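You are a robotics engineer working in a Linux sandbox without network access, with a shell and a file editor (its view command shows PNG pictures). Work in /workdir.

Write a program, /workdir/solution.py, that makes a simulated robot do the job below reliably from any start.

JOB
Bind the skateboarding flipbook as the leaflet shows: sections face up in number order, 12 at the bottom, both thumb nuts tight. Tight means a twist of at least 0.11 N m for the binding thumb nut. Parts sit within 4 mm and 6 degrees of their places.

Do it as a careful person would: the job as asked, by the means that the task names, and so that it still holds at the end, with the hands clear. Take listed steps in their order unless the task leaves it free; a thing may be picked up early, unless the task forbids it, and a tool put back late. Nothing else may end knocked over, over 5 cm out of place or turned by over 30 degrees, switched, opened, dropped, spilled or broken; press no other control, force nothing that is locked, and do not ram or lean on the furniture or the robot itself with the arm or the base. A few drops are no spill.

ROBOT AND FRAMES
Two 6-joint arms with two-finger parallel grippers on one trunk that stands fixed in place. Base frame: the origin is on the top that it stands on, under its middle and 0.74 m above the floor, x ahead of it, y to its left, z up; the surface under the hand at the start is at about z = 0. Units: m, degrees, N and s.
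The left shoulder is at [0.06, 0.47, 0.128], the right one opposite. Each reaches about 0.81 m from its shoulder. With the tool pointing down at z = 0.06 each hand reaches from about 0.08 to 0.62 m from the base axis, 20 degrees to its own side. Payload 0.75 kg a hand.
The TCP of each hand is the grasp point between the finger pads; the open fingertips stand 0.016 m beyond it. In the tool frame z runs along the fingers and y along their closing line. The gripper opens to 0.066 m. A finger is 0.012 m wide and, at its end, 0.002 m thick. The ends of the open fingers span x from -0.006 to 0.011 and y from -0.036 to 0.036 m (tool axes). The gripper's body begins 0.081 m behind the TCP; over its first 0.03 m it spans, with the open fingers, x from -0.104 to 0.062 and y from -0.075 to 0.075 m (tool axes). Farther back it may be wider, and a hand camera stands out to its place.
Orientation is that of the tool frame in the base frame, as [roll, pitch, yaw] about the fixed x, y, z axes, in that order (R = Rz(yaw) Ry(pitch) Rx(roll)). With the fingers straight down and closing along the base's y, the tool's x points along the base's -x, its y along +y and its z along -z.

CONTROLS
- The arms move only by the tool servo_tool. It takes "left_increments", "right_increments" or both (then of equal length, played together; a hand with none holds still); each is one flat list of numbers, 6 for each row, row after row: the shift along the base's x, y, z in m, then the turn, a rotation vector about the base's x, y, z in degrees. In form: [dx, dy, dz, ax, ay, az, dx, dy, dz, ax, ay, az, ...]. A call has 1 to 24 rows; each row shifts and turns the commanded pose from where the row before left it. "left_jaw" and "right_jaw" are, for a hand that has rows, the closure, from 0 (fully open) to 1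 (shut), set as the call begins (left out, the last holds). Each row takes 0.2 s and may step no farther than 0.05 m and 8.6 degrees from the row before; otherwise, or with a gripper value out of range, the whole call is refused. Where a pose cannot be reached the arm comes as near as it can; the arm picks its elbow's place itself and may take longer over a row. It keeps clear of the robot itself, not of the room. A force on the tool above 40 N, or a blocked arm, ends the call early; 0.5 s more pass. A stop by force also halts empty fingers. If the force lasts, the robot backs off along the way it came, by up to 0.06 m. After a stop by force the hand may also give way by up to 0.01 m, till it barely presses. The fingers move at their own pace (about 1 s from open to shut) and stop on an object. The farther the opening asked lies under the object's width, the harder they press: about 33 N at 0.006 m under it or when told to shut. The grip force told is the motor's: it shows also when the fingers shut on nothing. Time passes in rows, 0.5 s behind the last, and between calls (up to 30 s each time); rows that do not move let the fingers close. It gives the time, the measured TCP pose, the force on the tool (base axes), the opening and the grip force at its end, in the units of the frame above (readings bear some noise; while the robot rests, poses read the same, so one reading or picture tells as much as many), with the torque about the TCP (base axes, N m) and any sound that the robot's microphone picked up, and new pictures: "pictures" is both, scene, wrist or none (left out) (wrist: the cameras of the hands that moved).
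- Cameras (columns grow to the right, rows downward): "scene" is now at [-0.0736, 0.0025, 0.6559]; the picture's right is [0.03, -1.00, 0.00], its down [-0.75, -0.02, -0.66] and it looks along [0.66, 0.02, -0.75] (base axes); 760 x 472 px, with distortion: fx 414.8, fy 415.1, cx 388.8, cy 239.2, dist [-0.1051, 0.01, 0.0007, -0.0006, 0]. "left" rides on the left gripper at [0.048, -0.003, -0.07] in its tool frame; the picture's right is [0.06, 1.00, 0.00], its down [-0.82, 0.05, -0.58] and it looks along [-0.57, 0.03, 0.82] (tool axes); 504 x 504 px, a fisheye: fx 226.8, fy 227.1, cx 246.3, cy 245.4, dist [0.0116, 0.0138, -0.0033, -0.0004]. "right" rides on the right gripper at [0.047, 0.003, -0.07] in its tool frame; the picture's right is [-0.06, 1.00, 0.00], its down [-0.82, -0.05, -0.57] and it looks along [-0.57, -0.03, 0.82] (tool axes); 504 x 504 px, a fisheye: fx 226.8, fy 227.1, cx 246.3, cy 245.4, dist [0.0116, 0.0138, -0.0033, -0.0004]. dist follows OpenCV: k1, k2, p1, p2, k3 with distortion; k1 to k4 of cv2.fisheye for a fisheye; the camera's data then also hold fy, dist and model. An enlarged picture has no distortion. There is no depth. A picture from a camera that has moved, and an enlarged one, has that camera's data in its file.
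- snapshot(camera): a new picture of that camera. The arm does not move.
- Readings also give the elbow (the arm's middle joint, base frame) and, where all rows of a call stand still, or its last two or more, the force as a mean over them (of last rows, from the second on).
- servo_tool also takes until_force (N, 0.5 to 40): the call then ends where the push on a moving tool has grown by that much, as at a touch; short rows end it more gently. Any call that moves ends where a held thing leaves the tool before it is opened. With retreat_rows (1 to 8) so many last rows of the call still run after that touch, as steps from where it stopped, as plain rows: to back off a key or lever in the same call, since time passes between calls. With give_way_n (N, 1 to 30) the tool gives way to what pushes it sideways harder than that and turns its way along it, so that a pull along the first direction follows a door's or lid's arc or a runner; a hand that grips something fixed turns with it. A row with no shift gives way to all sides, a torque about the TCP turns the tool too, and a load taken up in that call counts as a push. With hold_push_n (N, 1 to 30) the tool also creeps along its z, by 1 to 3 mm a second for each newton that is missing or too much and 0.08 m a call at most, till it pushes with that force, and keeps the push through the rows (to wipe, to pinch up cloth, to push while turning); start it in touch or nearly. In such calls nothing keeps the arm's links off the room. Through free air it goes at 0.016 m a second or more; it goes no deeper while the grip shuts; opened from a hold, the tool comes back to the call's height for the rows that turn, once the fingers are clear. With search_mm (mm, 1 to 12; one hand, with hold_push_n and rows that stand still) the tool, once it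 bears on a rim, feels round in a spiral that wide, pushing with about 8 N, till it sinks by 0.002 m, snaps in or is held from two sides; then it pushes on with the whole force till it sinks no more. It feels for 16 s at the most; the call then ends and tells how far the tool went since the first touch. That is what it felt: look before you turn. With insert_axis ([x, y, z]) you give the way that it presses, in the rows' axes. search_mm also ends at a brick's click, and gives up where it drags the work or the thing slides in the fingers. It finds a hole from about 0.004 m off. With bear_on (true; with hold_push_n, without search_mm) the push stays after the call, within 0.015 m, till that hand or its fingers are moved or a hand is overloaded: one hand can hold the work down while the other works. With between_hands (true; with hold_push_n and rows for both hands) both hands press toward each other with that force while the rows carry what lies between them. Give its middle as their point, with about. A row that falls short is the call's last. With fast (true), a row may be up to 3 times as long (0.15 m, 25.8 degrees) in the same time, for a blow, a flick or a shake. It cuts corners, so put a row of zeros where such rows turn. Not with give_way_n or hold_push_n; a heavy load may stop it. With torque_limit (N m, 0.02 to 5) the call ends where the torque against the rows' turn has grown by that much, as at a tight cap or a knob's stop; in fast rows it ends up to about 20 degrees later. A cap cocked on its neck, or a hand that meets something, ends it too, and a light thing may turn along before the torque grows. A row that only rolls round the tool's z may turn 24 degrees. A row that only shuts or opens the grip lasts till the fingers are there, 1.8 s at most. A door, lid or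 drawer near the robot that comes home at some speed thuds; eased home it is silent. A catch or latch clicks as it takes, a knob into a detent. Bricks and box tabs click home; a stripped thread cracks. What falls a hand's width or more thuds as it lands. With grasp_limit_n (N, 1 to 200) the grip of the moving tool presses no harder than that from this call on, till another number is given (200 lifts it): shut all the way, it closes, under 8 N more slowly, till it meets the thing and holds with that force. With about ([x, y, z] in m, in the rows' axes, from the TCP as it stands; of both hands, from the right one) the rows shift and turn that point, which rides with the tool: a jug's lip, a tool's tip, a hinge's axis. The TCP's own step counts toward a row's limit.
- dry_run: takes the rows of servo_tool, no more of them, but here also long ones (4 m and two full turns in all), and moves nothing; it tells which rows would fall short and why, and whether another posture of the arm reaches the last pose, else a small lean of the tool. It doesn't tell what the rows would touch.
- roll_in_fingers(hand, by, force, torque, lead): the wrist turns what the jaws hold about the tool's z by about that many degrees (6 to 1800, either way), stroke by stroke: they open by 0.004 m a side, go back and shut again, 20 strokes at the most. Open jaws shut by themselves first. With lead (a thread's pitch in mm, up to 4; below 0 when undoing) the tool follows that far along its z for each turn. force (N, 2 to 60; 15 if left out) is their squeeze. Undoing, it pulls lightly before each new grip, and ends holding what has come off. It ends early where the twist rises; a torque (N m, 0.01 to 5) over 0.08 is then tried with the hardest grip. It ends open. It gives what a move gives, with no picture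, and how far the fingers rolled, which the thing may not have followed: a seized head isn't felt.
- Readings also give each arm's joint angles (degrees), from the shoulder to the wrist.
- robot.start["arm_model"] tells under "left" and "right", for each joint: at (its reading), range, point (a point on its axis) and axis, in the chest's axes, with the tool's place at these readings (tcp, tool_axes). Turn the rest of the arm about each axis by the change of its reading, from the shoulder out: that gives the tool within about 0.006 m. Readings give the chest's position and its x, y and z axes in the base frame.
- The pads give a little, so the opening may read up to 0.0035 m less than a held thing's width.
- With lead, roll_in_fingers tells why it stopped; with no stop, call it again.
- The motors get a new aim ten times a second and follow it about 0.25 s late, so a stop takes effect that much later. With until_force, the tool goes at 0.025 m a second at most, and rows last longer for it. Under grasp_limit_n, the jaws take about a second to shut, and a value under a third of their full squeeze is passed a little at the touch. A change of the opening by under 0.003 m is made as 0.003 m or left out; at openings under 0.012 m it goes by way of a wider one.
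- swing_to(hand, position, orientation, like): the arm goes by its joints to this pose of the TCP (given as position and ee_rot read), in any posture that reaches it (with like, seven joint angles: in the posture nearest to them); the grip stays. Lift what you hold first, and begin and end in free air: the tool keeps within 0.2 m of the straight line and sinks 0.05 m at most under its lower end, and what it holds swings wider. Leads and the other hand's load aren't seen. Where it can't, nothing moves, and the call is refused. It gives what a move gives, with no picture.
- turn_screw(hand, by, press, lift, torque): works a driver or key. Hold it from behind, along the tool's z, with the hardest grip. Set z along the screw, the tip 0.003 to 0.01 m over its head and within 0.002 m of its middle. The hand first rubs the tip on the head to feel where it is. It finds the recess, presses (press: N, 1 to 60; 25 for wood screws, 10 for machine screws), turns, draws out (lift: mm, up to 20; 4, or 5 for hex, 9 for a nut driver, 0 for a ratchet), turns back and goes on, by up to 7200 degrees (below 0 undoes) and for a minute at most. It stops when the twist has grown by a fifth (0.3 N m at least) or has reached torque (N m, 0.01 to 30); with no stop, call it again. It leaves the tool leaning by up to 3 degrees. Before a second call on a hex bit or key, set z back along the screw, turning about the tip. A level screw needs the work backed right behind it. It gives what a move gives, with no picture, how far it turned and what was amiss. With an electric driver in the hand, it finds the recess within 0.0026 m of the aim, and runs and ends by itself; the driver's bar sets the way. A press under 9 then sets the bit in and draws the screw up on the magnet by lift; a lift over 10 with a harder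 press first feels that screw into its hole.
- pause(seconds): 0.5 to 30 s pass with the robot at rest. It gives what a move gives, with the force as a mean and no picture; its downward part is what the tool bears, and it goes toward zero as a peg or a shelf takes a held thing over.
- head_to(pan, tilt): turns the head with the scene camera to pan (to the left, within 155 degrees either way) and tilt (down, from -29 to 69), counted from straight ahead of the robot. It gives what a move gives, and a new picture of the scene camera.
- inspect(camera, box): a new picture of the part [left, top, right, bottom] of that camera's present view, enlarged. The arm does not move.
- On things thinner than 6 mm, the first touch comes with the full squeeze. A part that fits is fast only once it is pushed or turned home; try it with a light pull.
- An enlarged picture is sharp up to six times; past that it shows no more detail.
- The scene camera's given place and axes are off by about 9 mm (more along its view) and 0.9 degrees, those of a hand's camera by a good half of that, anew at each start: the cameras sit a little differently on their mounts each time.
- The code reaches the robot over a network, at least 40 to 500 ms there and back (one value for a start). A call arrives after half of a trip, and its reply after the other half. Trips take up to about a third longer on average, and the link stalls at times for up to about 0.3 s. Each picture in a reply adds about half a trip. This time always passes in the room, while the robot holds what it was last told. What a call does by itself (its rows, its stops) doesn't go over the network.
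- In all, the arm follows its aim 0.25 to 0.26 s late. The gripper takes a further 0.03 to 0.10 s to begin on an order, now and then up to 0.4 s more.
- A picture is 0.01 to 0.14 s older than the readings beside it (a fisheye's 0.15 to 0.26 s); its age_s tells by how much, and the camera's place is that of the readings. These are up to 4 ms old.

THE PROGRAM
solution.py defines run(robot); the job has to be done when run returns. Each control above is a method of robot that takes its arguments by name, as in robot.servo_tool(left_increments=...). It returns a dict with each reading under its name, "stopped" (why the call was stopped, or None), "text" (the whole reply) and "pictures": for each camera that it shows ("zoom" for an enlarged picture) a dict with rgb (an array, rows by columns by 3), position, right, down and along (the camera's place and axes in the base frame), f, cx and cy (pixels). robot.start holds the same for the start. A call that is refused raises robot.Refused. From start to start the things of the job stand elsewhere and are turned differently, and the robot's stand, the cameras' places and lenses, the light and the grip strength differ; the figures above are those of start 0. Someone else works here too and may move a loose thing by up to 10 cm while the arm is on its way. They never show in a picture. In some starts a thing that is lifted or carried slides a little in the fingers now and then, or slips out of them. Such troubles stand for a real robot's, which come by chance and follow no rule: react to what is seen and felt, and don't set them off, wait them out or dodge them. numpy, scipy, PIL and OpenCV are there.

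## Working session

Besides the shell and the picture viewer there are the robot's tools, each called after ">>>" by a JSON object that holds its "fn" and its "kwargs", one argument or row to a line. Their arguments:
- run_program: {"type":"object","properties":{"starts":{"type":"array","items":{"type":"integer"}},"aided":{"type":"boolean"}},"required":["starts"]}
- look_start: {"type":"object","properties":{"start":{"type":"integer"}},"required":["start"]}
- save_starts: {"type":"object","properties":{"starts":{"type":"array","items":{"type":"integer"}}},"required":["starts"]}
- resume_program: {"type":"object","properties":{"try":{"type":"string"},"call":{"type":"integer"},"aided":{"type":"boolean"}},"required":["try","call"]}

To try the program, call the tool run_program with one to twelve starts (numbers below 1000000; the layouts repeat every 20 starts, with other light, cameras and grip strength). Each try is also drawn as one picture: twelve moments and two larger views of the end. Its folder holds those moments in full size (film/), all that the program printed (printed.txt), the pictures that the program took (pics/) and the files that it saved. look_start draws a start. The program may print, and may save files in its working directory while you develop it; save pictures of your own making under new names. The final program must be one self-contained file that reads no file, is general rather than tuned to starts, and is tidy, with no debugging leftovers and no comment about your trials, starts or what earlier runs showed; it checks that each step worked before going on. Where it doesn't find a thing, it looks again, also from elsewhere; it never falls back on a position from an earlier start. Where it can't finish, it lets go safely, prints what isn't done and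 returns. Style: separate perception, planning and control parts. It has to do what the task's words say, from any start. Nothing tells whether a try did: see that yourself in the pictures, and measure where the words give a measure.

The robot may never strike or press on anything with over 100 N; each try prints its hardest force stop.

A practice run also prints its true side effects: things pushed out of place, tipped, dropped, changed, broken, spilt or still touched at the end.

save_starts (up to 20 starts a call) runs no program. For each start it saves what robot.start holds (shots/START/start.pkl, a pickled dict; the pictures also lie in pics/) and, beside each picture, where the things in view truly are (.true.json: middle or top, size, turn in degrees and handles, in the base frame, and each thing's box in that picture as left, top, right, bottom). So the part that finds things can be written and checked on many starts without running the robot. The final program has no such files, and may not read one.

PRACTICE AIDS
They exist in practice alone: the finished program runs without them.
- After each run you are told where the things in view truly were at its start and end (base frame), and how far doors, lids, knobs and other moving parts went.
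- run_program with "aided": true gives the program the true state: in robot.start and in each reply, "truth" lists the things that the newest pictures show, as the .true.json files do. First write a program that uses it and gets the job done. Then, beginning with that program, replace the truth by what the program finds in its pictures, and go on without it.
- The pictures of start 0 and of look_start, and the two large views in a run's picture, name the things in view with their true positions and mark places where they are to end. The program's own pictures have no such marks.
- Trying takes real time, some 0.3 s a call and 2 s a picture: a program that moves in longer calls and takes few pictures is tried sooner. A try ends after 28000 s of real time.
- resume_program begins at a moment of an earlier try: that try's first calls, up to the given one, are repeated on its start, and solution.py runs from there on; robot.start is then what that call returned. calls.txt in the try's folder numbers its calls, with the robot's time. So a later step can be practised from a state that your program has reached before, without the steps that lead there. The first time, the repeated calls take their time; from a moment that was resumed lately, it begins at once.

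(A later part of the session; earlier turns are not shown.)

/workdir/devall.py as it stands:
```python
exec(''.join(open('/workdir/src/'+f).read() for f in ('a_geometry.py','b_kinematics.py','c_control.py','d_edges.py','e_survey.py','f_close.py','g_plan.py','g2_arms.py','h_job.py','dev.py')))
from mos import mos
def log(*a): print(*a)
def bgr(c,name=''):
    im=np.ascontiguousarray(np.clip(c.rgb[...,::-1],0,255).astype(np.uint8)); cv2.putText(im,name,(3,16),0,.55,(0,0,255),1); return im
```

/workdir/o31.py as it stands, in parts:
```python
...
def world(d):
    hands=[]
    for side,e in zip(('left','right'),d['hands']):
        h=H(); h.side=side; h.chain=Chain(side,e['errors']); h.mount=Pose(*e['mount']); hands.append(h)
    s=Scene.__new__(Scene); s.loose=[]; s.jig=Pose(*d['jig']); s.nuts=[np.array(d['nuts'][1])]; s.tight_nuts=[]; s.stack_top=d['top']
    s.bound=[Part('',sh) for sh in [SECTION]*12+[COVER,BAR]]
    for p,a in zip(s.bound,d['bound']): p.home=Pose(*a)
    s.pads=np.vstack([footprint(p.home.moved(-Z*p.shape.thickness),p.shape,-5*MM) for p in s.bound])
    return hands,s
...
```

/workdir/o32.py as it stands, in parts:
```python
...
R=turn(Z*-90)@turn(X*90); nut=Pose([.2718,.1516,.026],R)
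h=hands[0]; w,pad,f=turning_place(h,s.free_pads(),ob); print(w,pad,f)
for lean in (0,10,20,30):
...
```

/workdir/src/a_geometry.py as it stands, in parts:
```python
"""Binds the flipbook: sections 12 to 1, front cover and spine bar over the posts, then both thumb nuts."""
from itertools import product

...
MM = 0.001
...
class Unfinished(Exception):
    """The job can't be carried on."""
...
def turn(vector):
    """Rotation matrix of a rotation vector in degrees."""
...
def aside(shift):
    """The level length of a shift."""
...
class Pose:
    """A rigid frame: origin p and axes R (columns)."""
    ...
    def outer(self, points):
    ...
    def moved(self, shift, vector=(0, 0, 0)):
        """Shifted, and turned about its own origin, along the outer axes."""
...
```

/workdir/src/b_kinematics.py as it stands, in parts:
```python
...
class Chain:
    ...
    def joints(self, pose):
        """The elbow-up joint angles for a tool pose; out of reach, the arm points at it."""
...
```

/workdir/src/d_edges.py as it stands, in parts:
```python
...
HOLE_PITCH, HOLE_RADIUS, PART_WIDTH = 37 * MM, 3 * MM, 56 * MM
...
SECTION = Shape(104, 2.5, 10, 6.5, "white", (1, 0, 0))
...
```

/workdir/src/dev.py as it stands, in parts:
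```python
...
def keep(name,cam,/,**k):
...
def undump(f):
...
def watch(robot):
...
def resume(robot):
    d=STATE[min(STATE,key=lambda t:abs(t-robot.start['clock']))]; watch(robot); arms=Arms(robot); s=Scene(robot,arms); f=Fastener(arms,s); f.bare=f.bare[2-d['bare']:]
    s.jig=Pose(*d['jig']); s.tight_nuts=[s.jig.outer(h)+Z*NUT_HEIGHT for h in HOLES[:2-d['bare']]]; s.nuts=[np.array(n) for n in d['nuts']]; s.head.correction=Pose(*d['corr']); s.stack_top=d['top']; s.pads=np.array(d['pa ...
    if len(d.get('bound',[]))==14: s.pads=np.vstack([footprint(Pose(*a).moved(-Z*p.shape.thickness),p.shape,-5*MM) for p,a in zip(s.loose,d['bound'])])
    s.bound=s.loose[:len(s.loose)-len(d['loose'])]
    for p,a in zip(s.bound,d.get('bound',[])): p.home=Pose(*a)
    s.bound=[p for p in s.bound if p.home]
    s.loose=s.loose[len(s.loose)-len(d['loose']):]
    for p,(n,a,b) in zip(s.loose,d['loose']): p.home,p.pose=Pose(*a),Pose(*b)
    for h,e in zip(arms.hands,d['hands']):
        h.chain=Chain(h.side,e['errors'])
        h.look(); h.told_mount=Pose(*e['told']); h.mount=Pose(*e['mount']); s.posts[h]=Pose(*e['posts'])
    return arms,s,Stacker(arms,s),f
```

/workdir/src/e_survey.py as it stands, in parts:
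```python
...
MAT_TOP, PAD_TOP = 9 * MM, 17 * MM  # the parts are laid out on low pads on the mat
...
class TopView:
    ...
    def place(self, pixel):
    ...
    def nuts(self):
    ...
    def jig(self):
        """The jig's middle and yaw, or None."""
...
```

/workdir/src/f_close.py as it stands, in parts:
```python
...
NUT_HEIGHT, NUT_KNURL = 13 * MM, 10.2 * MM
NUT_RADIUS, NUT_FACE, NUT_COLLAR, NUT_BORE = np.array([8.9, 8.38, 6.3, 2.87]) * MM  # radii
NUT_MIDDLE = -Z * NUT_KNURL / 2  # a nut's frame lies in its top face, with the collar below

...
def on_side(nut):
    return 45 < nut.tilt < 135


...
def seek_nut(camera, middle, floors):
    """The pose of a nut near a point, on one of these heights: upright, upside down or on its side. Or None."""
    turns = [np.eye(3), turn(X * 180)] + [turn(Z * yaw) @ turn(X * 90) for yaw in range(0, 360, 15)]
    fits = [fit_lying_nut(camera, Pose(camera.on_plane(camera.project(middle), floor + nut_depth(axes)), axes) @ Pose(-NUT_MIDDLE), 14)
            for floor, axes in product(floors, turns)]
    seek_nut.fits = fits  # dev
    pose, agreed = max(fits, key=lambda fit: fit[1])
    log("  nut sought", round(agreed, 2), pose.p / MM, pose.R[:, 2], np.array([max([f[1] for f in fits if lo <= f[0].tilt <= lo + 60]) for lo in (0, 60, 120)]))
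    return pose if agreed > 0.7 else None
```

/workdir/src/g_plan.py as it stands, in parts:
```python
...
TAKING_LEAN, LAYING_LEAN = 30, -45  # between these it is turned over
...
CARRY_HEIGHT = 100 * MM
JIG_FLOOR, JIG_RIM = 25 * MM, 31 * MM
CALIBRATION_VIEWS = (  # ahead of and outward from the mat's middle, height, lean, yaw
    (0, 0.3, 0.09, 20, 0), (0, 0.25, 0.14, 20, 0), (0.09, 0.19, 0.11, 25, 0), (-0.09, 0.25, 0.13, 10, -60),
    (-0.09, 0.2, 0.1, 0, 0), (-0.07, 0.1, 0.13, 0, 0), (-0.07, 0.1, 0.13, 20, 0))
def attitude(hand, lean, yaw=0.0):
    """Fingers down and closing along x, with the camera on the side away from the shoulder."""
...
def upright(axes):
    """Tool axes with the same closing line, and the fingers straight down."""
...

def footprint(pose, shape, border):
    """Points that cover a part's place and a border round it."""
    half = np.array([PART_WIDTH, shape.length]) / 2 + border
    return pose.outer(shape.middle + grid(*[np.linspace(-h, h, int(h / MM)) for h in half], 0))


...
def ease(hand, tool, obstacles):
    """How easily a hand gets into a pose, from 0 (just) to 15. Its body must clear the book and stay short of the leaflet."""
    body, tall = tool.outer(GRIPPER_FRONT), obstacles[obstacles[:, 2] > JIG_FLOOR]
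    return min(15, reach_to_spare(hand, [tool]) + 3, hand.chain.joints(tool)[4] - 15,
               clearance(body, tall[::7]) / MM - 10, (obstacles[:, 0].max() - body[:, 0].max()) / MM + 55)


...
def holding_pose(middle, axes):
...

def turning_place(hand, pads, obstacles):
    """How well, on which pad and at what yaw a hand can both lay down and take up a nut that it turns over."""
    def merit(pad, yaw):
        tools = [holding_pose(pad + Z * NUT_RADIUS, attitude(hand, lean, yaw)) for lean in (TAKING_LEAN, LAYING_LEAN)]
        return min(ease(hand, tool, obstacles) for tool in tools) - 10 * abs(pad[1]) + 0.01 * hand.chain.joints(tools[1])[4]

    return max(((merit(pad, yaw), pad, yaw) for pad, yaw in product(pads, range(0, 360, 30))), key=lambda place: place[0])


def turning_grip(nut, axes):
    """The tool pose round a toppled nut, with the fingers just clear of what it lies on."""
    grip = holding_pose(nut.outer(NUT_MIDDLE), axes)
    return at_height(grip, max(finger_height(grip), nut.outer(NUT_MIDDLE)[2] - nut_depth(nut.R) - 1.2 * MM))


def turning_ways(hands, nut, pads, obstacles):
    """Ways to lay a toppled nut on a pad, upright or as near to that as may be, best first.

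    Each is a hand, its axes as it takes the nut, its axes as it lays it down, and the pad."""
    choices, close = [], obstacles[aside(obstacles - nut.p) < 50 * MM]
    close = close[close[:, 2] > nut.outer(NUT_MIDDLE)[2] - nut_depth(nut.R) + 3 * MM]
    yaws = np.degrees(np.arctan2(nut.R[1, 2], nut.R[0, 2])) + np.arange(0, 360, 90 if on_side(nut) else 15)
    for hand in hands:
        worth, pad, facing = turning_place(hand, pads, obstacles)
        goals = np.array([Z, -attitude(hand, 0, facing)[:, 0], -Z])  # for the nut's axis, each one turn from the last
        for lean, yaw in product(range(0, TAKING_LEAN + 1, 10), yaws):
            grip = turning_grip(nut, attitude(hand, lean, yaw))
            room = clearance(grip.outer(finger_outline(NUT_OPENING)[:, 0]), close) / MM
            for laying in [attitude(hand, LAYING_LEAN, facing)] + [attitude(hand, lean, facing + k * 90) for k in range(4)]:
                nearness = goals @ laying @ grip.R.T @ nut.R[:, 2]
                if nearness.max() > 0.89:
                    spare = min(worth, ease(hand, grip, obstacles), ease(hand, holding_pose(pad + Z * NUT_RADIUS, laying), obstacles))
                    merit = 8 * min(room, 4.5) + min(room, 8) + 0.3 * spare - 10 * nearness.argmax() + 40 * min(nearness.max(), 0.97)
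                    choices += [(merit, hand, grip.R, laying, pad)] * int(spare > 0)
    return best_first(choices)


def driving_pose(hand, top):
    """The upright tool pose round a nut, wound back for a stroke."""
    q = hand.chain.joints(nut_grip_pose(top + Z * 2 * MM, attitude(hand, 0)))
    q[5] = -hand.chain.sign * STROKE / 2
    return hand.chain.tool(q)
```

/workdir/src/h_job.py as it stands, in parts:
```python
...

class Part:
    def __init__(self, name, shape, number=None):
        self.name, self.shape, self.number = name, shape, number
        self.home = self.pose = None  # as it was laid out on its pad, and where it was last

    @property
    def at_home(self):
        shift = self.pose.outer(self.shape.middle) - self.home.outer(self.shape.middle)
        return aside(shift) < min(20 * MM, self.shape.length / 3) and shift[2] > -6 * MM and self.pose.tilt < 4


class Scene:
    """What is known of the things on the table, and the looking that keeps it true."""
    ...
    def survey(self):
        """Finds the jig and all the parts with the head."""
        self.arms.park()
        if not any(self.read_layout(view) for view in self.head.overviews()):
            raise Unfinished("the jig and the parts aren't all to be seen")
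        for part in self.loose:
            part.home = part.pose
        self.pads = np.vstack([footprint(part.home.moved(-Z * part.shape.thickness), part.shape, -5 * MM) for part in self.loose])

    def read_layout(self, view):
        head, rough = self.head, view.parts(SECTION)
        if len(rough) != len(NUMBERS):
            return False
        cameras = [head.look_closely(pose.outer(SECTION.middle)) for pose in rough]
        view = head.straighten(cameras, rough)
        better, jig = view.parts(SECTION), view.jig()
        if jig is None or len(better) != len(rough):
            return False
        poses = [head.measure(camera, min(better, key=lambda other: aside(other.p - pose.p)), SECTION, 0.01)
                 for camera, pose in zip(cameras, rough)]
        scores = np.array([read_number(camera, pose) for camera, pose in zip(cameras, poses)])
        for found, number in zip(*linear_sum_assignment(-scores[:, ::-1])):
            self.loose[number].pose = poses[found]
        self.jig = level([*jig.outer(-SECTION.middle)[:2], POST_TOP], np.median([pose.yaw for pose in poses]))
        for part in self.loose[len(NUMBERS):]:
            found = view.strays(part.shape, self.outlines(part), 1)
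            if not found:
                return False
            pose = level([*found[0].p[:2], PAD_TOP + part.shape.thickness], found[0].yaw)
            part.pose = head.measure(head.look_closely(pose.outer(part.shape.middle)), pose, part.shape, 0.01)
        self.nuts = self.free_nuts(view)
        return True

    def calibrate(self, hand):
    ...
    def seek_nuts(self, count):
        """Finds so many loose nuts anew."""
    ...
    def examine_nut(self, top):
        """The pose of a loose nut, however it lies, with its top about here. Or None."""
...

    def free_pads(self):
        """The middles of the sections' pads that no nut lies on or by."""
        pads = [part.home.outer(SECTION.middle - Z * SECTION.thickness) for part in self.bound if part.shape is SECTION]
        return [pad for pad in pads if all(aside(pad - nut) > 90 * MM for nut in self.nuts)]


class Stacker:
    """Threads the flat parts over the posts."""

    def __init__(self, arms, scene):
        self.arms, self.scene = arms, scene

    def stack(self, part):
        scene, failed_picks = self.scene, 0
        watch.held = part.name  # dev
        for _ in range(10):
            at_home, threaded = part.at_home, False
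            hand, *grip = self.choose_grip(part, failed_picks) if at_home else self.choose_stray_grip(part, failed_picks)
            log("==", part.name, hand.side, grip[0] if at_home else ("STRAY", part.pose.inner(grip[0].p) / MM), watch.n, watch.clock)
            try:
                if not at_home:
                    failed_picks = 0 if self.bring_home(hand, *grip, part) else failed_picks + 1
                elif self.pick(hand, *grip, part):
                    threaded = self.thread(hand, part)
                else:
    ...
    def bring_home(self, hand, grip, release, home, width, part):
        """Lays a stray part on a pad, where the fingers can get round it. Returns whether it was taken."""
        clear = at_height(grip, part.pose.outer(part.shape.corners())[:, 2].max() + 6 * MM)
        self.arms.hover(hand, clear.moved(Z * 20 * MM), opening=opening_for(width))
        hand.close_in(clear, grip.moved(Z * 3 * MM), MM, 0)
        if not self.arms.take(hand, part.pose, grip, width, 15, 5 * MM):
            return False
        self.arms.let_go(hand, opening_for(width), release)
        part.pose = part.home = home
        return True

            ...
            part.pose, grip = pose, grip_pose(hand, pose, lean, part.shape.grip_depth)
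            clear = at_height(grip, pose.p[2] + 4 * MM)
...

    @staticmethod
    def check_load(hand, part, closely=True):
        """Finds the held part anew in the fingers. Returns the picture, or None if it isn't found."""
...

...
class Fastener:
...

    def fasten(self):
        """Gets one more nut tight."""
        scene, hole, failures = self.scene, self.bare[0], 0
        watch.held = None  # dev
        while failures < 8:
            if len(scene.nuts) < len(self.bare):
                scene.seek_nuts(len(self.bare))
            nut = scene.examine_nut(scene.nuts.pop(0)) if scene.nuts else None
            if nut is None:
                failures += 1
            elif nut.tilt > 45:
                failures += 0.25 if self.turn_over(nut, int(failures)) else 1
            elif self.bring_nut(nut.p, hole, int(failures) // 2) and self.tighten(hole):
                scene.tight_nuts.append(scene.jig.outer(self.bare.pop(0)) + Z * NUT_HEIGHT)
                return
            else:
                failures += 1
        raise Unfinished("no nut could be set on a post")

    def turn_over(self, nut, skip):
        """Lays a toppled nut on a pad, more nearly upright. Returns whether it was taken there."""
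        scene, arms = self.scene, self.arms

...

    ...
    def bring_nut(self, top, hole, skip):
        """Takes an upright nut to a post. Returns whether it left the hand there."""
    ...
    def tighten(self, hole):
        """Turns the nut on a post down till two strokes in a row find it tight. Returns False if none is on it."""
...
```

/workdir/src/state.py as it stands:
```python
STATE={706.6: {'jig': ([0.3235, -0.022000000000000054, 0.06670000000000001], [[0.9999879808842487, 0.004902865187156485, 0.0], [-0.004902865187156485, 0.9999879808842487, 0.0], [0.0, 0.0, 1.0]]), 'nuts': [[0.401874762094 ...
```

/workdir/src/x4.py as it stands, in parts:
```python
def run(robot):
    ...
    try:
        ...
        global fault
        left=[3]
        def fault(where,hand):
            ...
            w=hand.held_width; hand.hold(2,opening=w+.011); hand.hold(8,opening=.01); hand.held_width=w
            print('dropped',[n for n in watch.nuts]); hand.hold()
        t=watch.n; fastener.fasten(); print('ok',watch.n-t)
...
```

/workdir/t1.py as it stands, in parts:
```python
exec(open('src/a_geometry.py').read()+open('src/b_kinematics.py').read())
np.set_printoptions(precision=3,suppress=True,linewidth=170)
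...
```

View /workdir/pics/a.png

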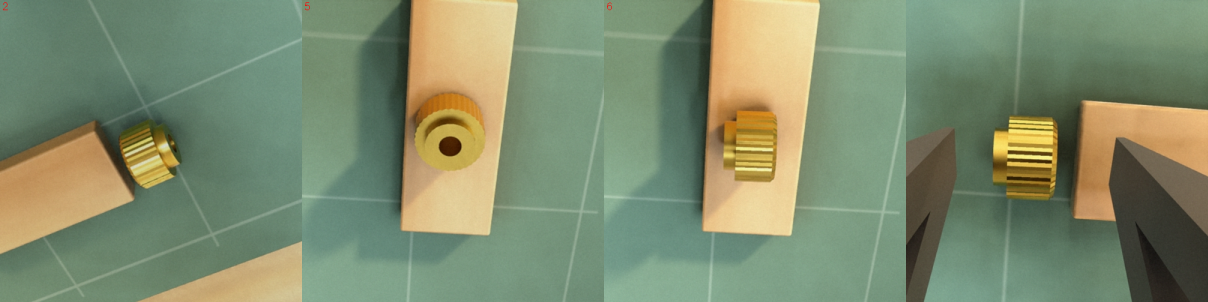

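```bash
cd /workdir; python - <<'E'
def sub(f,a,b):
    s=open(f).read(); assert s.count(a)==1,(f,a,s.count(a)); open(f,'w').write(s.replace(a,b))
def between(f,a,b,new):
    s=open(f).read(); i=s.index(a); j=s.index(b,i) if b else len(s); open(f,'w').write(s[:i]+new+s[j:])
f='src/g_plan.py'
sub(f,'''def footprint(pose, shape, border):
    """Points that cover a part's place and a border round it."""
    half = np.array([PART_WIDTH, shape.length]) / 2 + border
''','''def footprint(pose, shape, border, share=1.0):
    """Points that cover a part's place, or a share of its width and length, and a border round that."""
    half = np.array([PART_WIDTH, shape.length]) * share / 2 + border
''')
sub(f,"JIG_FLOOR, JIG_RIM = 25 * MM, 31 * MM\n","JIG_FLOOR, JIG_RIM = 25 * MM, 31 * MM\nPAD_SHARE = np.array([0.4, 0.7])  # of its part's width and length\n")
sub(f,"/ MM + 55)","/ MM + 65)")
between(f,"def turning_place(","def turning_grip(",'''def turning_place(hand, spots, obstacles):
    """How well, on which spot and at what yaw a hand can both lay down and take up a nut that it turns over."""
    def merit(spot, yaw):
        tools = [holding_pose(spot + Z * NUT_RADIUS, attitude(hand, lean, yaw)) for lean in (TAKING_LEAN, LAYING_LEAN)]
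        return min(ease(hand, tool, obstacles) for tool in tools) - 10 * abs(spot[1]) + 0.01 * hand.chain.joints(tools[1])[4]

    return max(((merit(spot, yaw), spot, yaw) for spot, yaw in product(spots, range(0, 360, 30))), key=lambda place: place[0])


''')
s=open(f).read(); i=s.index("def turning_ways("); j=s.index("def driving_pose(")
t=s[i:j].replace("on a pad,","on a free spot,").replace("pads","spots").replace("pad","spot"); open(f,'w').write(s[:i]+t+s[j:])
f='src/h_job.py'
sub(f,"np.vstack([footprint(part.home.moved(-Z * part.shape.thickness), part.shape, -5 * MM) for part in self.loose])","np.vstack([part.pad for part in self.loose])")
sub(f,'''    @property
    def at_home(self):''','''    @property
    def pad(self):
        """Points that cover the top of its pad."""
        return footprint(self.home.moved(-Z * self.shape.thickness), self.shape, 1.5 * MM, PAD_SHARE)

    @property
    def at_home(self):''')
between(f,"    def free_pads(","class Stacker",'''    def free_spots(self):
        """Places on the mat, midway between two of the sections' empty pads, with nothing near them."""
        pads, obstacles = [part.pad.mean(0) for part in self.bound if part.shape is SECTION], self.obstacles()
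        spots = [np.r_[(a + b)[:2] / 2, MAT_TOP] for a, b in combinations(pads, 2) if aside(a - b) < 150 * MM]
        return [spot for spot in spots if aside(obstacles - spot).min() > 35 * MM]


''')
sub('src/a_geometry.py',"from itertools import product","from itertools import combinations, product")
between(f,"    def fasten(self):","    def turn_over(",'''    def fasten(self):
        """Gets one more nut tight."""
        scene, hole, tried = self.scene, self.bare[0], []
        watch.held = None  # dev
        for _ in range(ROUNDS):
            if len(scene.nuts) < len(self.bare):
                scene.seek_nuts(len(self.bare))
            nut = scene.examine_nut(scene.nuts.pop(0)) if scene.nuts else None
            if nut is None:
                continue
            failures = sum(np.linalg.norm(nut.p - place) < 4 * MM for place in tried)
            tried.append(nut.p)
            if nut.tilt > 15:
                self.turn_over(nut, failures)
            elif self.bring_nut(nut.p, hole, failures) and self.tighten(hole):
                scene.tight_nuts.append(scene.jig.outer(self.bare.pop(0)) + Z * NUT_HEIGHT)
                return
        raise Unfinished("no nut could be set on a post")

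''')
s=open(f).read(); i=s.index("    def turn_over("); j=s.index("    @staticmethod\n    def see_nut")
t=s[i:j].replace("on a pad, more nearly upright. Returns whether it was taken there.","on a free spot, more nearly upright.").replace("free_pads","free_spots").replace("pad","spot").replace("                return True\n","                return\n").replace("        return False\n","")
open(f,'w').write(s[:i]+t+s[j:])
sub(f,"class Part:","ROUNDS = 14  # of looking and trying, before a part is given up\n\n\nclass Part:")
sub(f,"        for _ in range(10):\n            at_home","        for _ in range(ROUNDS):\n            at_home")
sub('src/dev.py',"footprint(Pose(*a).moved(-Z*p.shape.thickness),p.shape,-5*MM)","footprint(Pose(*a).moved(-Z*p.shape.thickness),p.shape,1.5*MM,PAD_SHARE)")
sub('o31.py',"footprint(p.home.moved(-Z*p.shape.thickness),p.shape,-5*MM)","p.pad")
sub('src/x4.py',"left=[3]","left=[5]; global ROUNDS; ROUNDS=24")
sub('src/x4.py',"print('dropped',[n for n in watch.nuts])","print('dropped',[(n[0],n[2]) for n in watch.nuts])")
E
sed -i 's/free_pads/free_spots/g' o31.py o32.py; python mkres.py 14 x4.py 035_start81 035_start82 035_start83 035_start84 035_start88 035_start91 >/dev/null
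cat > o33.py <<'E'
exec(open('o31.py').read().split("if __name__")[0])
for k,d in STATE.items():
    hands,s=world(d); ob=s.obstacles(); sp=s.free_spots()
    print(k,len(sp),[(round(w,1),p[:2].round(2).tolist(),f) for h in hands for w,p,f in [turning_place(h,sp,ob)]])
E
python o33.py
```

```text
706.6 8 [(np.float64(14.7), [0.35, 0.11], 90), (np.float64(13.6), [0.34, -0.23], 270)]
1030.6 8 [(np.float64(14.5), [0.33, 0.15], 90), (np.float64(14.1), [0.33, -0.19], 270)]
904.1 8 [(np.float64(14.3), [0.35, 0.12], 270), (np.float64(13.8), [0.36, -0.22], 270)]
697.5 8 [(np.float64(14.2), [0.33, 0.12], 270), (np.float64(13.8), [0.33, -0.22], 270)]
921.2 8 [(np.float64(14.2), [0.26, 0.18], 90), (np.float64(14.3), [0.27, -0.16], 270)]
806.7 8 [(np.float64(14.8), [0.34, 0.12], 90), (np.float64(13.8), [0.34, -0.22], 270)]
```

>>> {"fn": "resume_program", "kwargs": {
  "try": "035_start82",
  "call": 609,
  "aided": true
}}

```text
start 82: the program ran to its end; ended at 2261 s after 633 calls; force stops 0; side effects: none; picture: runs/040_start82/film.png
truly, at the start (base frame, m): card section one middle [0.385, -0.17, 0.018], turned -90.0 degrees; card section two middle [0.275, 0.17, 0.018], turned -90.0 degrees; card section three middle [0.495, -0.305, 0.018], turned -90.0 degrees; card section four middle [0.385, 0.305, 0.018], turned -90.0 degrees; card section five middle [0.495, 0.305, 0.018], turned -90.0 degrees; card section six middle [0.275, -0.305, 0.018], turned -90.0 degrees; card section seven middle [0.275, 0.305, 0.018], turned -90.0 degrees; card section eight middle [0.495, -0.17, 0.018], turned -90.0 degrees; card section nine middle [0.385, 0.17, 0.018], turned -90.0 degrees; card section ten middle [0.495, 0.17, 0.018], turned -90.0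 degrees; card section eleven middle [0.275, -0.17, 0.018], turned -90.0 degrees; card section twelve middle [0.385, -0.305, 0.018], turned -90.0 degrees; front cover middle [0.495, 0.0, 0.018], turned -90.0 degrees; spine bar middle [0.41, 0.055, 0.019], turned -90.0 degrees; binding thumb nut middle [0.378, 0.017, 0.016], turned 120.0 degrees; binding thumb nut middle [0.372, -0.022, 0.016], turned 47.0 degrees
truly, at the end (base frame, m): card section one middle [0.311, 0.0, 0.054], turned -89.0 degrees; card section two middle [0.311, 0.0, 0.051], turned -89.0 degrees; card section four middle [0.311, 0.0, 0.046], turned -89.0 degrees; card section five middle [0.311, 0.0, 0.044], turned -89.0 degrees; card section seven middle [0.311, 0.0, 0.039], turned -89.0 degrees; card section eight middle [0.31, 0.0, 0.036], turned -91.0 degrees; card section nine middle [0.31, 0.0, 0.034], turned -90.0 degrees; card section eleven middle [0.311, 0.0, 0.029], turned -89.0 degrees; card section twelve middle [0.31, 0.0, 0.026], turned -90.0 degrees; front cover middle [0.311, 0.0, 0.056], turned -89.0 degrees; spine bar middle [0.31, 0.042, 0.059], turned -89.0 degrees; binding thumb nut middle [0.263, -0.117, 0.018], turned -165.0 degrees; binding thumb nut middle [0.395, -0.005, 0.018], turned -52.0 degrees; yellow t-shirt middle [0.419, -0.533, 0.034], its own corners (two of the hem, then the upper outer ends) [[0.488, -0.533, 0.002], [0.431, -0.533, 0.001], [0.39, -0.439, 0.001], [0.478, -0.615, 0.005]], the middle of its top edge [0.328, -0.528, 0.002], 21% lying open; back cover middle [0.31, 0.0, 0.044], turned -90.0 degrees; flipbook project board middle [0.385, 0.0, 0.015], turned -90.0 degrees
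dropped [([0.306, -0.121, 0.016], 0), ([0.372, -0.022, 0.016], 0)]
dropped [([0.451, 0.06, 0.016], 0), ([0.372, -0.022, 0.016], 0)]
dropped [([0.263, -0.117, 0.018], 50), ([0.372, -0.022, 0.016], 0)]
dropped [([0.263, -0.117, 0.018], 50), ([0.382, -0.005, 0.016], 180)]
dropped [([0.263, -0.117, 0.018], 50), ([0.395, -0.005, 0.018], 50)]
FAIL Unfinished('no nut could be set on a post')
{'SLIPPED': 7, 'HALT': 2, 'STOPPED': 2, 'SOUND': 5, 'REGAIN': 4, 'TURNOVER': 4}
```

```bash
cd /workdir; grep -E "^(TURNOVER|  laid|  lying nut|down|SOUND|MISGRIP|  dry|HALT|STOP|SLIP|FAULT|== )" runs/040_start82/log.txt | head -50 | cut -c1-170;  grep -E "^  nut sought" runs/040_start82/log.txt | head -24 | cut -c1-120
```

```text
== nut left [-0.87 -0.5   0.  ] 10 1047.7
down [ 1.2  -0.13  2.2  -0.07 -0.22 -0.19]
FAULT [ 0.29 -0.12  0.07] -60
SOUND 25 heard: thud
SLIPPED 27 [([0.306, -0.121, 0.016], 18.0, 0), ([0.372, -0.022, 0.016], 47.0, 0)]
== nut right [0.87 0.5  0.  ] 36 1104.8
down [ 0.68 -0.14  0.3  -0.06 -0.12  0.12]
FAULT [0.44 0.02 0.07] -60
SOUND 50 heard: thud
SLIPPED 52 [([0.451, 0.06, 0.016], -157.0, 0), ([0.372, -0.022, 0.016], 47.0, 0)]
== nut left [ 0.95 -0.25  0.17] 61 1171.8
down [ 1.48 -0.17  2.43 -0.35 -0.38  0.01]
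STOPPED 70 stopped in row 6 (left hand): the held thing left the tool; the commanded pose is now the measured one
HALT left [-0.11 -2.29 -1.53 -0.06  0.62 -0.24]
SLIPPED 70 [([0.449, 0.061, 0.016], -171.0, 0), ([0.372, -0.022, 0.016], 47.0, 0)]
== nut left [ 0.98 -0.    0.17] 82 1222.3
down [ 0.39  0.98 -0.1  -0.23 -0.18 -0.02]
STOPPED 101 stopped in row 6 (left hand): the held thing left the tool; the commanded pose is now the measured one
HALT left [-0.02 -2.33 -1.26  0.04  0.32 -0.25]
SLIPPED 101 [([0.446, 0.097, 0.016], 154.0, 180), ([0.372, -0.022, 0.016], 47.0, 0)]
TURNOVER left [ 0.    0.02 -1.  ] [-0.14 -0.48 -0.87] [-0.71  0.   -0.71] [-0.97 -0.01 -0.24] [0.33 0.15 0.01] 113
  lying nut 0.82 [ 0.98  0.62 -0.38 -0.48 -0.29 -0.97]
down [ 2.35 -0.38  1.61 -1.12 -1.21 -0.51]
  laid 131 [([0.329, 0.169, 0.017], -89.0, 90), ([0.372, -0.022, 0.016], 47.0, 0)]
TURNOVER left [-1.   -0.01  0.01] [ 0.5   0.   -0.87] [-0.71  0.   -0.71] [-0.25 -0.    0.97] [0.33 0.15 0.01] 136
  lying nut 0.98 [-1.12  0.54 -0.97 -0.03 -1.25 -0.5 ]
  lying nut 0.96 [ 0.01 -0.19 -0.34 -0.02 -0.46 -0.16]
down [ 3.65  0.43 -0.95 -0.32 -1.39 -0.15]
  laid 170 [([0.331, 0.17, 0.016], -66.0, 0), ([0.372, -0.022, 0.016], 47.0, 0)]
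== nut left [-0.87 -0.5   0.  ] 175 1445.8
down [ 1.73  0.56 -0.03 -0.47 -0.54 -0.42]
FAULT [ 0.26 -0.13  0.07] -50
SOUND 188 heard: thud
SLIPPED 190 [([0.263, -0.117, 0.018], -165.0, 50), ([0.372, -0.022, 0.016], 47.0, 0)]
== nut right [1. 0. 0.] 223 1527.0
down [ 0.31  0.22  0.47  0.09 -0.08  0.23]
FAULT [ 0.39 -0.06  0.07] 35
SOUND 235 heard: thud
SLIPPED 237 [([0.263, -0.117, 0.018], -165.0, 50), ([0.382, -0.005, 0.016], -57.0, 180)]
TURNOVER right [-0.01 -0.02 -1.  ] [-0.05  0.5  -0.87] [-0.71  0.   -0.71] [-0.97  0.01 -0.24] [ 0.33 -0.19  0.01] 271
  lying nut 0.81 [-0.24 -2.42 -0.94  0.4  -0.68  1.13]
  lying nut 0.82 [-0.14 -0.08 -0.24  0.28  0.07 -0.05]
down [-0.09  0.44  1.79  1.03 -0.76  0.91]
  laid 294 [([0.263, -0.117, 0.018], -165.0, 50), ([0.33, -0.171, 0.017], -90.0, 90)]
TURNOVER right [-1.    0.01 -0.01] [ 0.5  -0.   -0.87] [-0.71  0.   -0.71] [-0.26 -0.    0.96] [ 0.33 -0.19  0.01] 299
  lying nut 0.81 [-1.55  0.3  -1.64  0.16 -0.86 -0.67]
down [ 3.1  -0.8  -0.39  0.67 -1.65  0.18]
  laid 321 [([0.263, -0.117, 0.018], -165.0, 50), ([0.331, -0.171, 0.016], -22.0, 0)]
== nut right [-0.71  0.71  0.  ] 326 1749.4
down [ 0.53  0.37  0.14  0.25 -0.15 -0.04]
  nut sought 0.93 [376.38  -3.66  21.06] [ 0.01 -0.    1.  ] [0.93 0.55 0.44]
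  nut sought 0.81 [ 302.33 -139.08   23.03] [ 0.   -0.01  1.  ] [0.81 0.59 0.55]
  nut sought 0.86 [449.71  38.23  21.88] [ 0.   -0.01  1.  ] [0.86 0.55 0.49]
  nut sought 0.81 [448.79  38.88  22.14] [ 0.01 -0.01  1.  ] [0.81 0.55 0.44]
  nut sought 0.84 [445.99  75.89   9.53] [ 0.    0.02 -1.  ] [0.61 0.59 0.84]
  nut sought 0.93 [324.52 148.54  18.36] [-1.   -0.01  0.01] [0.48 0.93 0.45]
  nut sought 0.87 [332.91 149.74  21.82] [ 0.01 -0.01  1.  ] [0.87 0.55 0.44]
  nut sought 0.52 [ 262.53 -135.72   17.11] [ 0.95 -0.3   0.05] [0.51 0.52 0.43]
  nut sought 0.56 [ 263.14 -134.64   18.71] [ 0.3  -0.95 -0.04] [0.45 0.56 0.38]
  nut sought 0.58 [ 263.64 -136.77   16.94] [ 0.82 -0.58 -0.04] [0.51 0.58 0.46]
  nut sought 0.87 [370.38 -39.15  23.11] [-0.  0.  1.] [0.87 0.55 0.47]
  nut sought 0.63 [ 254.93 -135.13   16.05] [-1.   -0.07  0.02] [0.51 0.63 0.48]
  nut sought 0.62 [ 267.48 -152.39   15.93] [-0.02 -0.99 -0.13] [0.48 0.62 0.44]
  nut sought 0.59 [ 253.84 -129.13   17.49] [-0.72  0.69 -0.01] [0.51 0.59 0.41]
  nut sought 0.86 [381.45 -23.32  11.1 ] [-0.01 -0.02 -1.  ] [0.58 0.54 0.86]
  nut sought 0.93 [ 318.89 -189.84   18.02] [-1.    0.01 -0.01] [0.55 0.93 0.43]
  nut sought 0.87 [ 326.19 -189.71   22.49] [ 0.01 -0.01  1.  ] [0.87 0.58 0.45]
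  nut sought 0.55 [389.69 -24.19  17.71] [-1.   -0.01 -0.01] [0.49 0.55 0.4 ]
  nut sought 0.59 [393.25 -26.51  22.09] [ 0.04 -0.01  1.  ] [0.59 0.58 0.35]
  nut sought 0.58 [398.07 -24.97  18.95] [0.94 0.33 0.04] [0.41 0.58 0.42]
  nut sought 0.64 [395.86 -27.44  18.34] [ 0.22 -0.97  0.04] [0.54 0.64 0.44]
  nut sought 0.58 [393.09 -26.17  21.4 ] [ 0.04 -0.02  1.  ] [0.58 0.51 0.44]
  nut sought 0.63 [388.24 -27.65  17.4 ] [-1.   -0.1   0.01] [0.42 0.63 0.36]
  nut sought 0.63 [395.72 -29.61  18.34] [ 0.06 -1.   -0.01] [0.43 0.63 0.41]
```

```bash
cd /workdir; python - <<'E'
def sub(f,a,b):
    s=open(f).read(); assert s.count(a)==1,(f,a,s.count(a)); open(f,'w').write(s.replace(a,b))
f='src/f_close.py'
sub(f,'''upright, upside down or on its side. Or None."""
    turns = [np.eye(3), turn(X * 180)] + [turn(Z * yaw) @ turn(X * 90) for yaw in range(0, 360, 15)]
''','''upright, upside down, on its side or propped. Or None."""
    turns = [np.eye(3), turn(X * 180)] + [turn(Z * yaw) @ turn(X * tilt) for tilt in (NUT_PROPPED, 90) for yaw in range(0, 360, 15)]
''')
sub(f,"return 45 < nut.tilt < 135","return 30 < nut.tilt < 150")
sub(f,"NUT_MIDDLE = -Z","NUT_PROPPED = 50  # its tilt in degrees where it rests on the rims of both collar and knurl\nNUT_MIDDLE = -Z")
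sub(f,"np.array([max([f[1] for f in fits if lo <= f[0].tilt <= lo + 60]) for lo in (0, 60, 120)])","np.array([max([f[1] for f in fits if abs(f[0].tilt - lo) < 20]) for lo in (0, 50, 90, 180)])")
f='src/g_plan.py'
sub(f,"""            for laying in [attitude(hand, LAYING_LEAN, facing)] + [attitude(hand, lean, facing + k * 90) for k in range(4)]:
""","""            for other, spin in [(LAYING_LEAN, 0), (TAKING_LEAN, 0), *product([lean], range(0, 360, 90))]:
                laying = attitude(hand, other, facing + spin)
""")
E
cat > o34.py <<'E'
exec(open('devall.py').read())
import sys,time
for r in sys.argv[1:]:
    E=[k for k in undump(f'runs/{r}/keep.pkl') if k[0]=='examine']
    for n,c,k in E[:21]:
        t=min(k['truth'],key=lambda t:aside(np.array(t[0])-k['top'].p)); print(t[2],end=' ')
        seek_nut(c,k['top'].p+NUT_MIDDLE,k['floors'])
E
python o34.py 040_start82 | cut -c1-110; python mkres.py 14 x4.py 035_start81 035_start82 035_start83 035_start84 035_start88 035_start91 >/dev/null
```

```text
0   nut sought 0.93 [376.38  -3.66  21.06] [ 0.01 -0.    1.  ] [0.93 0.59 0.55 0.44]
0   nut sought 0.81 [ 302.33 -139.08   23.03] [ 0.   -0.01  1.  ] [0.81 0.68 0.59 0.55]
0   nut sought 0.86 [449.71  38.23  21.88] [ 0.   -0.01  1.  ] [0.86 0.51 0.55 0.49]
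0   nut sought 0.81 [448.79  38.88  22.14] [ 0.01 -0.01  1.  ] [0.81 0.52 0.55 0.44]
180   nut sought 0.84 [445.99  75.89   9.53] [ 0.    0.02 -1.  ] [0.61 0.55 0.59 0.84]
90   nut sought 0.93 [324.52 148.54  18.36] [-1.   -0.01  0.01] [0.48 0.59 0.93 0.45]
0   nut sought 0.87 [332.91 149.74  21.82] [ 0.01 -0.01  1.  ] [0.87 0.55 0.55 0.44]
50   nut sought 0.86 [ 257.39 -130.57   22.35] [-0.37  0.67  0.64] [0.51 0.86 0.52 0.43]
50   nut sought 0.88 [ 258.15 -129.81   22.1 ] [-0.36  0.69  0.63] [0.45 0.88 0.56 0.38]
50   nut sought 0.94 [ 256.56 -129.13   22.68] [-0.38  0.68  0.63] [0.51 0.94 0.58 0.46]
0   nut sought 0.87 [370.38 -39.15  23.11] [-0.  0.  1.] [0.87 0.71 0.55 0.47]
50   nut sought 0.88 [ 257.24 -130.85   22.23] [-0.38  0.67  0.64] [0.51 0.88 0.63 0.48]
50   nut sought 0.87 [ 258.13 -129.6    21.81] [-0.36  0.69  0.63] [0.48 0.87 0.62 0.44]
50   nut sought 0.92 [ 256.4  -129.11   22.52] [-0.39  0.68  0.63] [0.51 0.92 0.59 0.41]
180   nut sought 0.86 [381.45 -23.32  11.1 ] [-0.01 -0.02 -1.  ] [0.58 0.58 0.54 0.86]
90   nut sought 0.93 [ 318.89 -189.84   18.02] [-1.    0.01 -0.01] [0.55 0.65 0.93 0.43]
0   nut sought 0.87 [ 326.19 -189.71   22.49] [ 0.01 -0.01  1.  ] [0.87 0.57 0.58 0.45]
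50   nut sought 0.91 [394.87 -28.47  22.83] [ 0.08 -0.78  0.62] [0.49 0.91 0.55 0.4 ]
50   nut sought 0.87 [393.31 -26.84  22.66] [ 0.06 -0.77  0.63] [0.59 0.87 0.58 0.35]
50   nut sought 0.9 [393.9  -31.38  20.92] [ 0.07 -0.79  0.61] [0.41 0.9  0.58 0.42]
50   nut sought 0.87 [394.64 -28.5   23.02] [ 0.08 -0.78  0.62] [0.54 0.87 0.64 0.44]
```

>>> {"fn": "resume_program", "kwargs": {
  "try": "035_start88",
  "call": 582,
  "aided": true
}}

```text
start 88: the program ran to its end; ended at 2252 s after 593 calls; force stops 0; side effects: none; picture: runs/041_start88/film.png
truly, at the start (base frame, m): card section one middle [0.335, -0.17, 0.018], turned -90.0 degrees; card section two middle [0.225, 0.17, 0.018], turned -90.0 degrees; card section three middle [0.445, -0.305, 0.018], turned -90.0 degrees; card section four middle [0.335, 0.305, 0.018], turned -90.0 degrees; card section five middle [0.445, 0.305, 0.018], turned -90.0 degrees; card section six middle [0.225, -0.305, 0.018], turned -90.0 degrees; card section seven middle [0.225, 0.305, 0.018], turned -90.0 degrees; card section eight middle [0.445, -0.17, 0.018], turned -90.0 degrees; card section nine middle [0.335, 0.17, 0.018], turned -90.0 degrees; card section ten middle [0.445, 0.17, 0.018], turned -90.0 degrees; card section eleven middle [0.225, -0.17, 0.018], turned -90.0 degrees; card section twelve middle [0.335, -0.305, 0.018], turned -90.0 degrees; front cover middle [0.445, 0.0, 0.018], turned -90.0 degrees; spine bar middle [0.36, 0.055, 0.019], turned -90.0 degrees; binding thumb nut middle [0.345, -0.066, 0.016], turned -140.0 degrees; binding thumb nut middle [0.277, -0.087, 0.016], turned -57.0 degrees
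truly, at the end (base frame, m): card section one middle [0.258, 0.0, 0.054], turned -91.0 degrees; card section two middle [0.258, 0.0, 0.051], turned -91.0 degrees; card section three middle [0.259, 0.0, 0.049], turned -90.0 degrees; card section four middle [0.259, 0.0, 0.046], turned -91.0 degrees; card section five middle [0.259, 0.0, 0.044], turned -90.0 degrees; card section six middle [0.259, 0.0, 0.041], turned -90.0 degrees; card section seven middle [0.259, 0.0, 0.039], turned -90.0 degrees; card section eight middle [0.259, 0.0, 0.036], turned -91.0 degrees; card section nine middle [0.26, 0.0, 0.034], turned -90.0 degrees; card section ten middle [0.259, 0.0, 0.031], turned -90.0 degrees; card section eleven middle [0.26, 0.0, 0.029], turned -90.0 degrees; card section twelve middle [0.259, 0.0, 0.026], turned -90.0 degrees; front cover middle [0.259, 0.0, 0.056], turned -91.0 degrees; spine bar middle [0.259, 0.042, 0.059], turned -90.0 degrees; binding thumb nut middle [0.241, 0.042, 0.073], turned 112.0 degrees; binding thumb nut middle [0.358, 0.037, 0.017], turned 89.0 degrees
dropped [([0.265, -0.025, 0.063], 0), ([0.277, -0.087, 0.016], 0)]
dropped [([0.403, 0.033, 0.017], 90), ([0.277, -0.087, 0.016], 0)]
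dropped [([0.418, 0.016, 0.017], 90), ([0.286, 0.088, 0.017], 90)]
dropped [([0.418, 0.016, 0.017], 90), ([0.353, -0.107, 0.016], 0)]
dropped [([0.418, 0.016, 0.017], 90), ([0.358, 0.037, 0.017], 90)]
set [([0.241, 0.042, 0.073], 112.0, 0), ([0.358, 0.037, 0.017], 89.0, 90)]
ok 590
{'SLIPPED': 6, 'HALT': 3, 'STOPPED': 1, 'SOUND': 10, 'REGAIN': 5, 'TURNOVER': 12}
```

>>> {"fn": "resume_program", "kwargs": {
  "try": "035_start84",
  "call": 494,
  "aided": true
}}

```text
start 84: the program ran to its end; ended at 2237 s after 711 calls; force stops 5, the hardest at 52 N; side effects: none; picture: runs/042_start84/film.png
truly, at the start (base frame, m): card section one middle [0.385, -0.22, 0.018], turned -90.0 degrees; card section two middle [0.275, 0.12, 0.018], turned -90.0 degrees; card section three middle [0.495, -0.355, 0.018], turned -90.0 degrees; card section four middle [0.385, 0.255, 0.018], turned -90.0 degrees; card section five middle [0.495, 0.255, 0.018], turned -90.0 degrees; card section six middle [0.275, -0.355, 0.018], turned -90.0 degrees; card section seven middle [0.275, 0.255, 0.018], turned -90.0 degrees; card section eight middle [0.495, -0.22, 0.018], turned -90.0 degrees; card section nine middle [0.385, 0.12, 0.018], turned -90.0 degrees; card section ten middle [0.495, 0.12, 0.018], turned -90.0 degrees; card section eleven middle [0.275, -0.22, 0.018], turned -90.0 degrees; card section twelve middle [0.385, -0.355, 0.018], turned -90.0 degrees; front cover middle [0.495, -0.05, 0.018], turned -90.0 degrees; spine bar middle [0.41, 0.005, 0.019], turned -90.0 degrees; binding thumb nut middle [0.419, -0.074, 0.016], turned -46.0 degrees; binding thumb nut middle [0.359, -0.136, 0.016], turned 12.0 degrees
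truly, at the end (base frame, m): card section one middle [0.312, -0.05, 0.054], turned -88.0 degrees; card section two middle [0.312, -0.05, 0.051], turned -88.0 degrees; card section three middle [0.312, -0.05, 0.049], turned -88.0 degrees; card section four middle [0.312, -0.05, 0.046], turned -88.0 degrees; card section five middle [0.312, -0.05, 0.044], turned -88.0 degrees; card section six middle [0.312, -0.05, 0.041], turned -88.0 degrees; card section seven middle [0.311, -0.05, 0.039], turned -89.0 degrees; card section eight middle [0.312, -0.05, 0.036], turned -89.0 degrees; card section nine middle [0.312, -0.049, 0.034], turned -90.0 degrees; card section ten middle [0.311, -0.049, 0.031], turned -89.0 degrees; card section eleven middle [0.31, -0.05, 0.029], turned -90.0 degrees; card section twelve middle [0.31, -0.05, 0.026], turned -90.0 degrees; front cover middle [0.312, -0.05, 0.056], turned -88.0 degrees; spine bar middle [0.311, -0.008, 0.059], turned -88.0 degrees; binding thumb nut middle [0.101, -0.194, 0.008], turned 50.0 degrees; binding thumb nut middle [0.292, -0.008, 0.073], turned 114.0 degrees
dropped [([0.101, -0.194, 0.008], 90), ([0.359, -0.136, 0.016], 0)]
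dropped [([0.101, -0.194, 0.008], 90), ([0.318, -0.033, 0.066], 50)]
dropped [([0.101, -0.194, 0.008], 90), ([0.439, -0.003, 0.018], 50)]
dropped [([0.101, -0.194, 0.008], 90), ([0.264, 0.077, 0.017], 90)]
dropped [([0.101, -0.194, 0.008], 90), ([0.265, -0.086, 0.017], 90)]
set [([0.101, -0.194, 0.008], 50.0, 90), ([0.292, -0.008, 0.073], 114.0, 0)]
ok 706
{'SLIPPED': 5, 'MISGRIP': 3, 'HALT': 5, 'MOVED': 12, 'STOPPED': 5, 'SOUND': 3, 'REGAIN': 4, 'TURNOVER': 10}
```

```bash
cd /workdir; grep -E "^(TURNOVER|  laid|down|SOUND|MISGRIP|  dry|HALT|STOP|SLIP|MOVED|== )" runs/042_start84/log.txt | awk '/^MOVED/{if(p)next; p=1; print; next}{p=0; print}' | cut -c1-165 | head -60
```

```text
== nut right [0. 1. 0.] 9 708.7
down [ 0.93  0.02  1.72 -0.08 -0.17  0.33]
SOUND 27 heard: thud
SLIPPED 29 [([0.101, -0.194, 0.008], 50.0, 90), ([0.359, -0.136, 0.016], 12.0, 0)]
== nut right [0. 1. 0.] 51 802.4
down [ 0.12 -0.56  0.02  0.16 -0.05  0.18]
SLIPPED 73 [([0.101, -0.194, 0.008], 50.0, 90), ([0.318, -0.033, 0.066], -175.0, 50)]
TURNOVER right [ 0.27 -0.73  0.62] [ 0.  0. -1.] [-0.71  0.   -0.71] [-0.11 -0.    0.99] [ 0.33 -0.22  0.01] 94
down [ 0.57  0.29  0.63 -0.23 -0.14  0.11]
  laid 114 [([0.101, -0.194, 0.008], 50.0, 90), ([0.329, -0.22, 0.016], 66.0, 0)]
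== nut right [-0.87  0.5   0.  ] 119 960.2
down [ 0.71 -0.13 -0.22 -0.27 -0.14  0.11]
SOUND 130 heard: thud
SLIPPED 132 [([0.101, -0.194, 0.008], 50.0, 90), ([0.439, -0.003, 0.018], 131.0, 50)]
TURNOVER right [-0.68 -0.36  0.64] [ 0.15  0.08 -0.98] [-0.71  0.   -0.71] [ 0.08 -0.    1.  ] [ 0.33 -0.22  0.01] 161
down [ 0.2  -1.16  0.13  0.57 -0.52  0.16]
  laid 183 [([0.101, -0.194, 0.008], 50.0, 90), ([0.328, -0.22, 0.016], 110.0, 0)]
TURNOVER right [ 0.   -0.83  0.55] [ 0.  0. -1.] [-0.71  0.   -0.71] [-0.2  -0.    0.98] [ 0.33 -0.22  0.01] 207
down [ 1.35 -0.43  0.22 -0.27 -0.18  0.  ]
MISGRIP 0.0
== nut right [0.97 0.26 0.  ] 249 1229.0
down [ 0.29  0.09  0.99 -0.19  0.12  0.1 ]
SOUND 262 heard: thud
SLIPPED 264 [([0.101, -0.194, 0.008], 50.0, 90), ([0.264, 0.077, 0.017], -179.0, 90)]
TURNOVER left [-0.03  1.   -0.  ] [ 0.02 -0.5  -0.87] [ 0.71 -0.   -0.71] [ 0.26 -0.    0.97] [0.33 0.12 0.01] 293
down [-0.51  1.12 -1.32 -1.17  0.33 -0.47]
  laid 312 [([0.101, -0.194, 0.008], 50.0, 90), ([0.324, 0.118, 0.016], 68.0, 0)]
== nut left [-0.87 -0.5   0.  ] 332 1415.1
== nut left [ 0. -1.  0.] 357 1469.9
down [ 0.56  0.95  1.26  0.21  0.1  -0.37]
SLIPPED 372 [([0.101, -0.194, 0.008], 50.0, 90), ([0.265, -0.086, 0.017], 4.0, 90)]
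TURNOVER right [0.83 0.01 0.56] [ 0.  0. -1.] [ 0.5  -0.   -0.87] [0.43 0.   0.9 ] [ 0.33 -0.22  0.01] 393
down [ 1.    0.25  1.21 -0.13  0.    0.52]
MISGRIP 0.0
TURNOVER right [-0.85 -0.01  0.52] [ 0.  0. -1.] [-0.71  0.   -0.71] [-0.23 -0.    0.97] [ 0.33 -0.22  0.01] 449
down [ 0.82 -0.03 -0.53 -0.02 -0.12  0.25]
MISGRIP 0.0
TURNOVER right [-0.06  1.   -0.03] [ 0.03 -0.5  -0.87] [-0.71  0.   -0.71] [-0.29  0.    0.96] [ 0.33 -0.22  0.01] 484
MOVED 492 2 section 4 [0.311, -0.049, 0.046] [0.314, -0.049, 0.048] -89.0 5
STOPPED 499 stopped in row 4 (right hand): the force on the tool passed its limit at 45 N (the readings are from after the stop); the commanded pose is now the measu
HALT right [-1.03  3.07 -0.29 -0.24 -3.55 -1.65]
STOPPED 502 stopped in row 8 (right hand): the force on the tool passed its limit at 44 N (the readings are from after the stop); the commanded pose is now the measu
MOVED 502 1 spine bar [0.314, -0.007, 0.061] [0.31, -0.008, 0.062] -89.0 2
HALT right [-0.86  1.94  0.3   0.04 -3.17 -1.65]
down [ -0.69  -0.74 -33.33  -1.17   2.66   1.69]
STOPPED 505 stopped in row 1 (right hand): the force on the tool passed its limit at 52 N (the readings are from after the stop); the commanded pose is now the measu
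HALT right [-0.49  2.2   0.46  0.24 -2.77 -1.77]
MOVED 506 1 front cover [0.312, -0.05, 0.058] [0.315, -0.05, 0.061] -88.0 4
TURNOVER right [-0.08  1.   -0.03] [ 0.04 -0.5  -0.87] [-0.71  0.   -0.71] [-0.29  0.    0.96] [ 0.33 -0.22  0.01] 540
MOVED 552 3 section 2 [0.312, -0.049, 0.051] [0.315, -0.049, 0.053] -88.0 5
STOPPED 554 stopped in row 5 (right hand): the force on the tool passed its limit at 46 N (the readings are from after the stop); the commanded pose is now the measu
MOVED 554 3 section 1 [0.315, -0.049, 0.056] [0.312, -0.05, 0.054] -89.0 0
HALT right [-1.36  2.12  1.   -0.71 -4.46 -1.76]
STOPPED 558 stopped in row 5 (right hand): the force on the tool passed its limit at 46 N (the readings are from after the stop); the commanded pose is now the measu
HALT right [-1.28  2.19  0.34 -0.94 -3.08 -1.45]
down [  3.02   0.01 -32.63  -0.5    0.81   0.73]
MOVED 561 14 section 1 [0.313, -0.049, 0.054] [0.317, -0.049, 0.057] -88.0 9
TURNOVER right [-0.06  1.   -0.04] [ 0.34  0.02 -0.94] [ 0.    0.34 -0.94] [-1.    0.   -0.04] [ 0.33 -0.22  0.01] 596
down [ 1.82  1.33  0.4   1.39 -0.78 -0.04]
  laid 616 [([0.101, -0.194, 0.008], 50.0, 90), ([0.331, -0.22, 0.017], 89.0, 90)]
```

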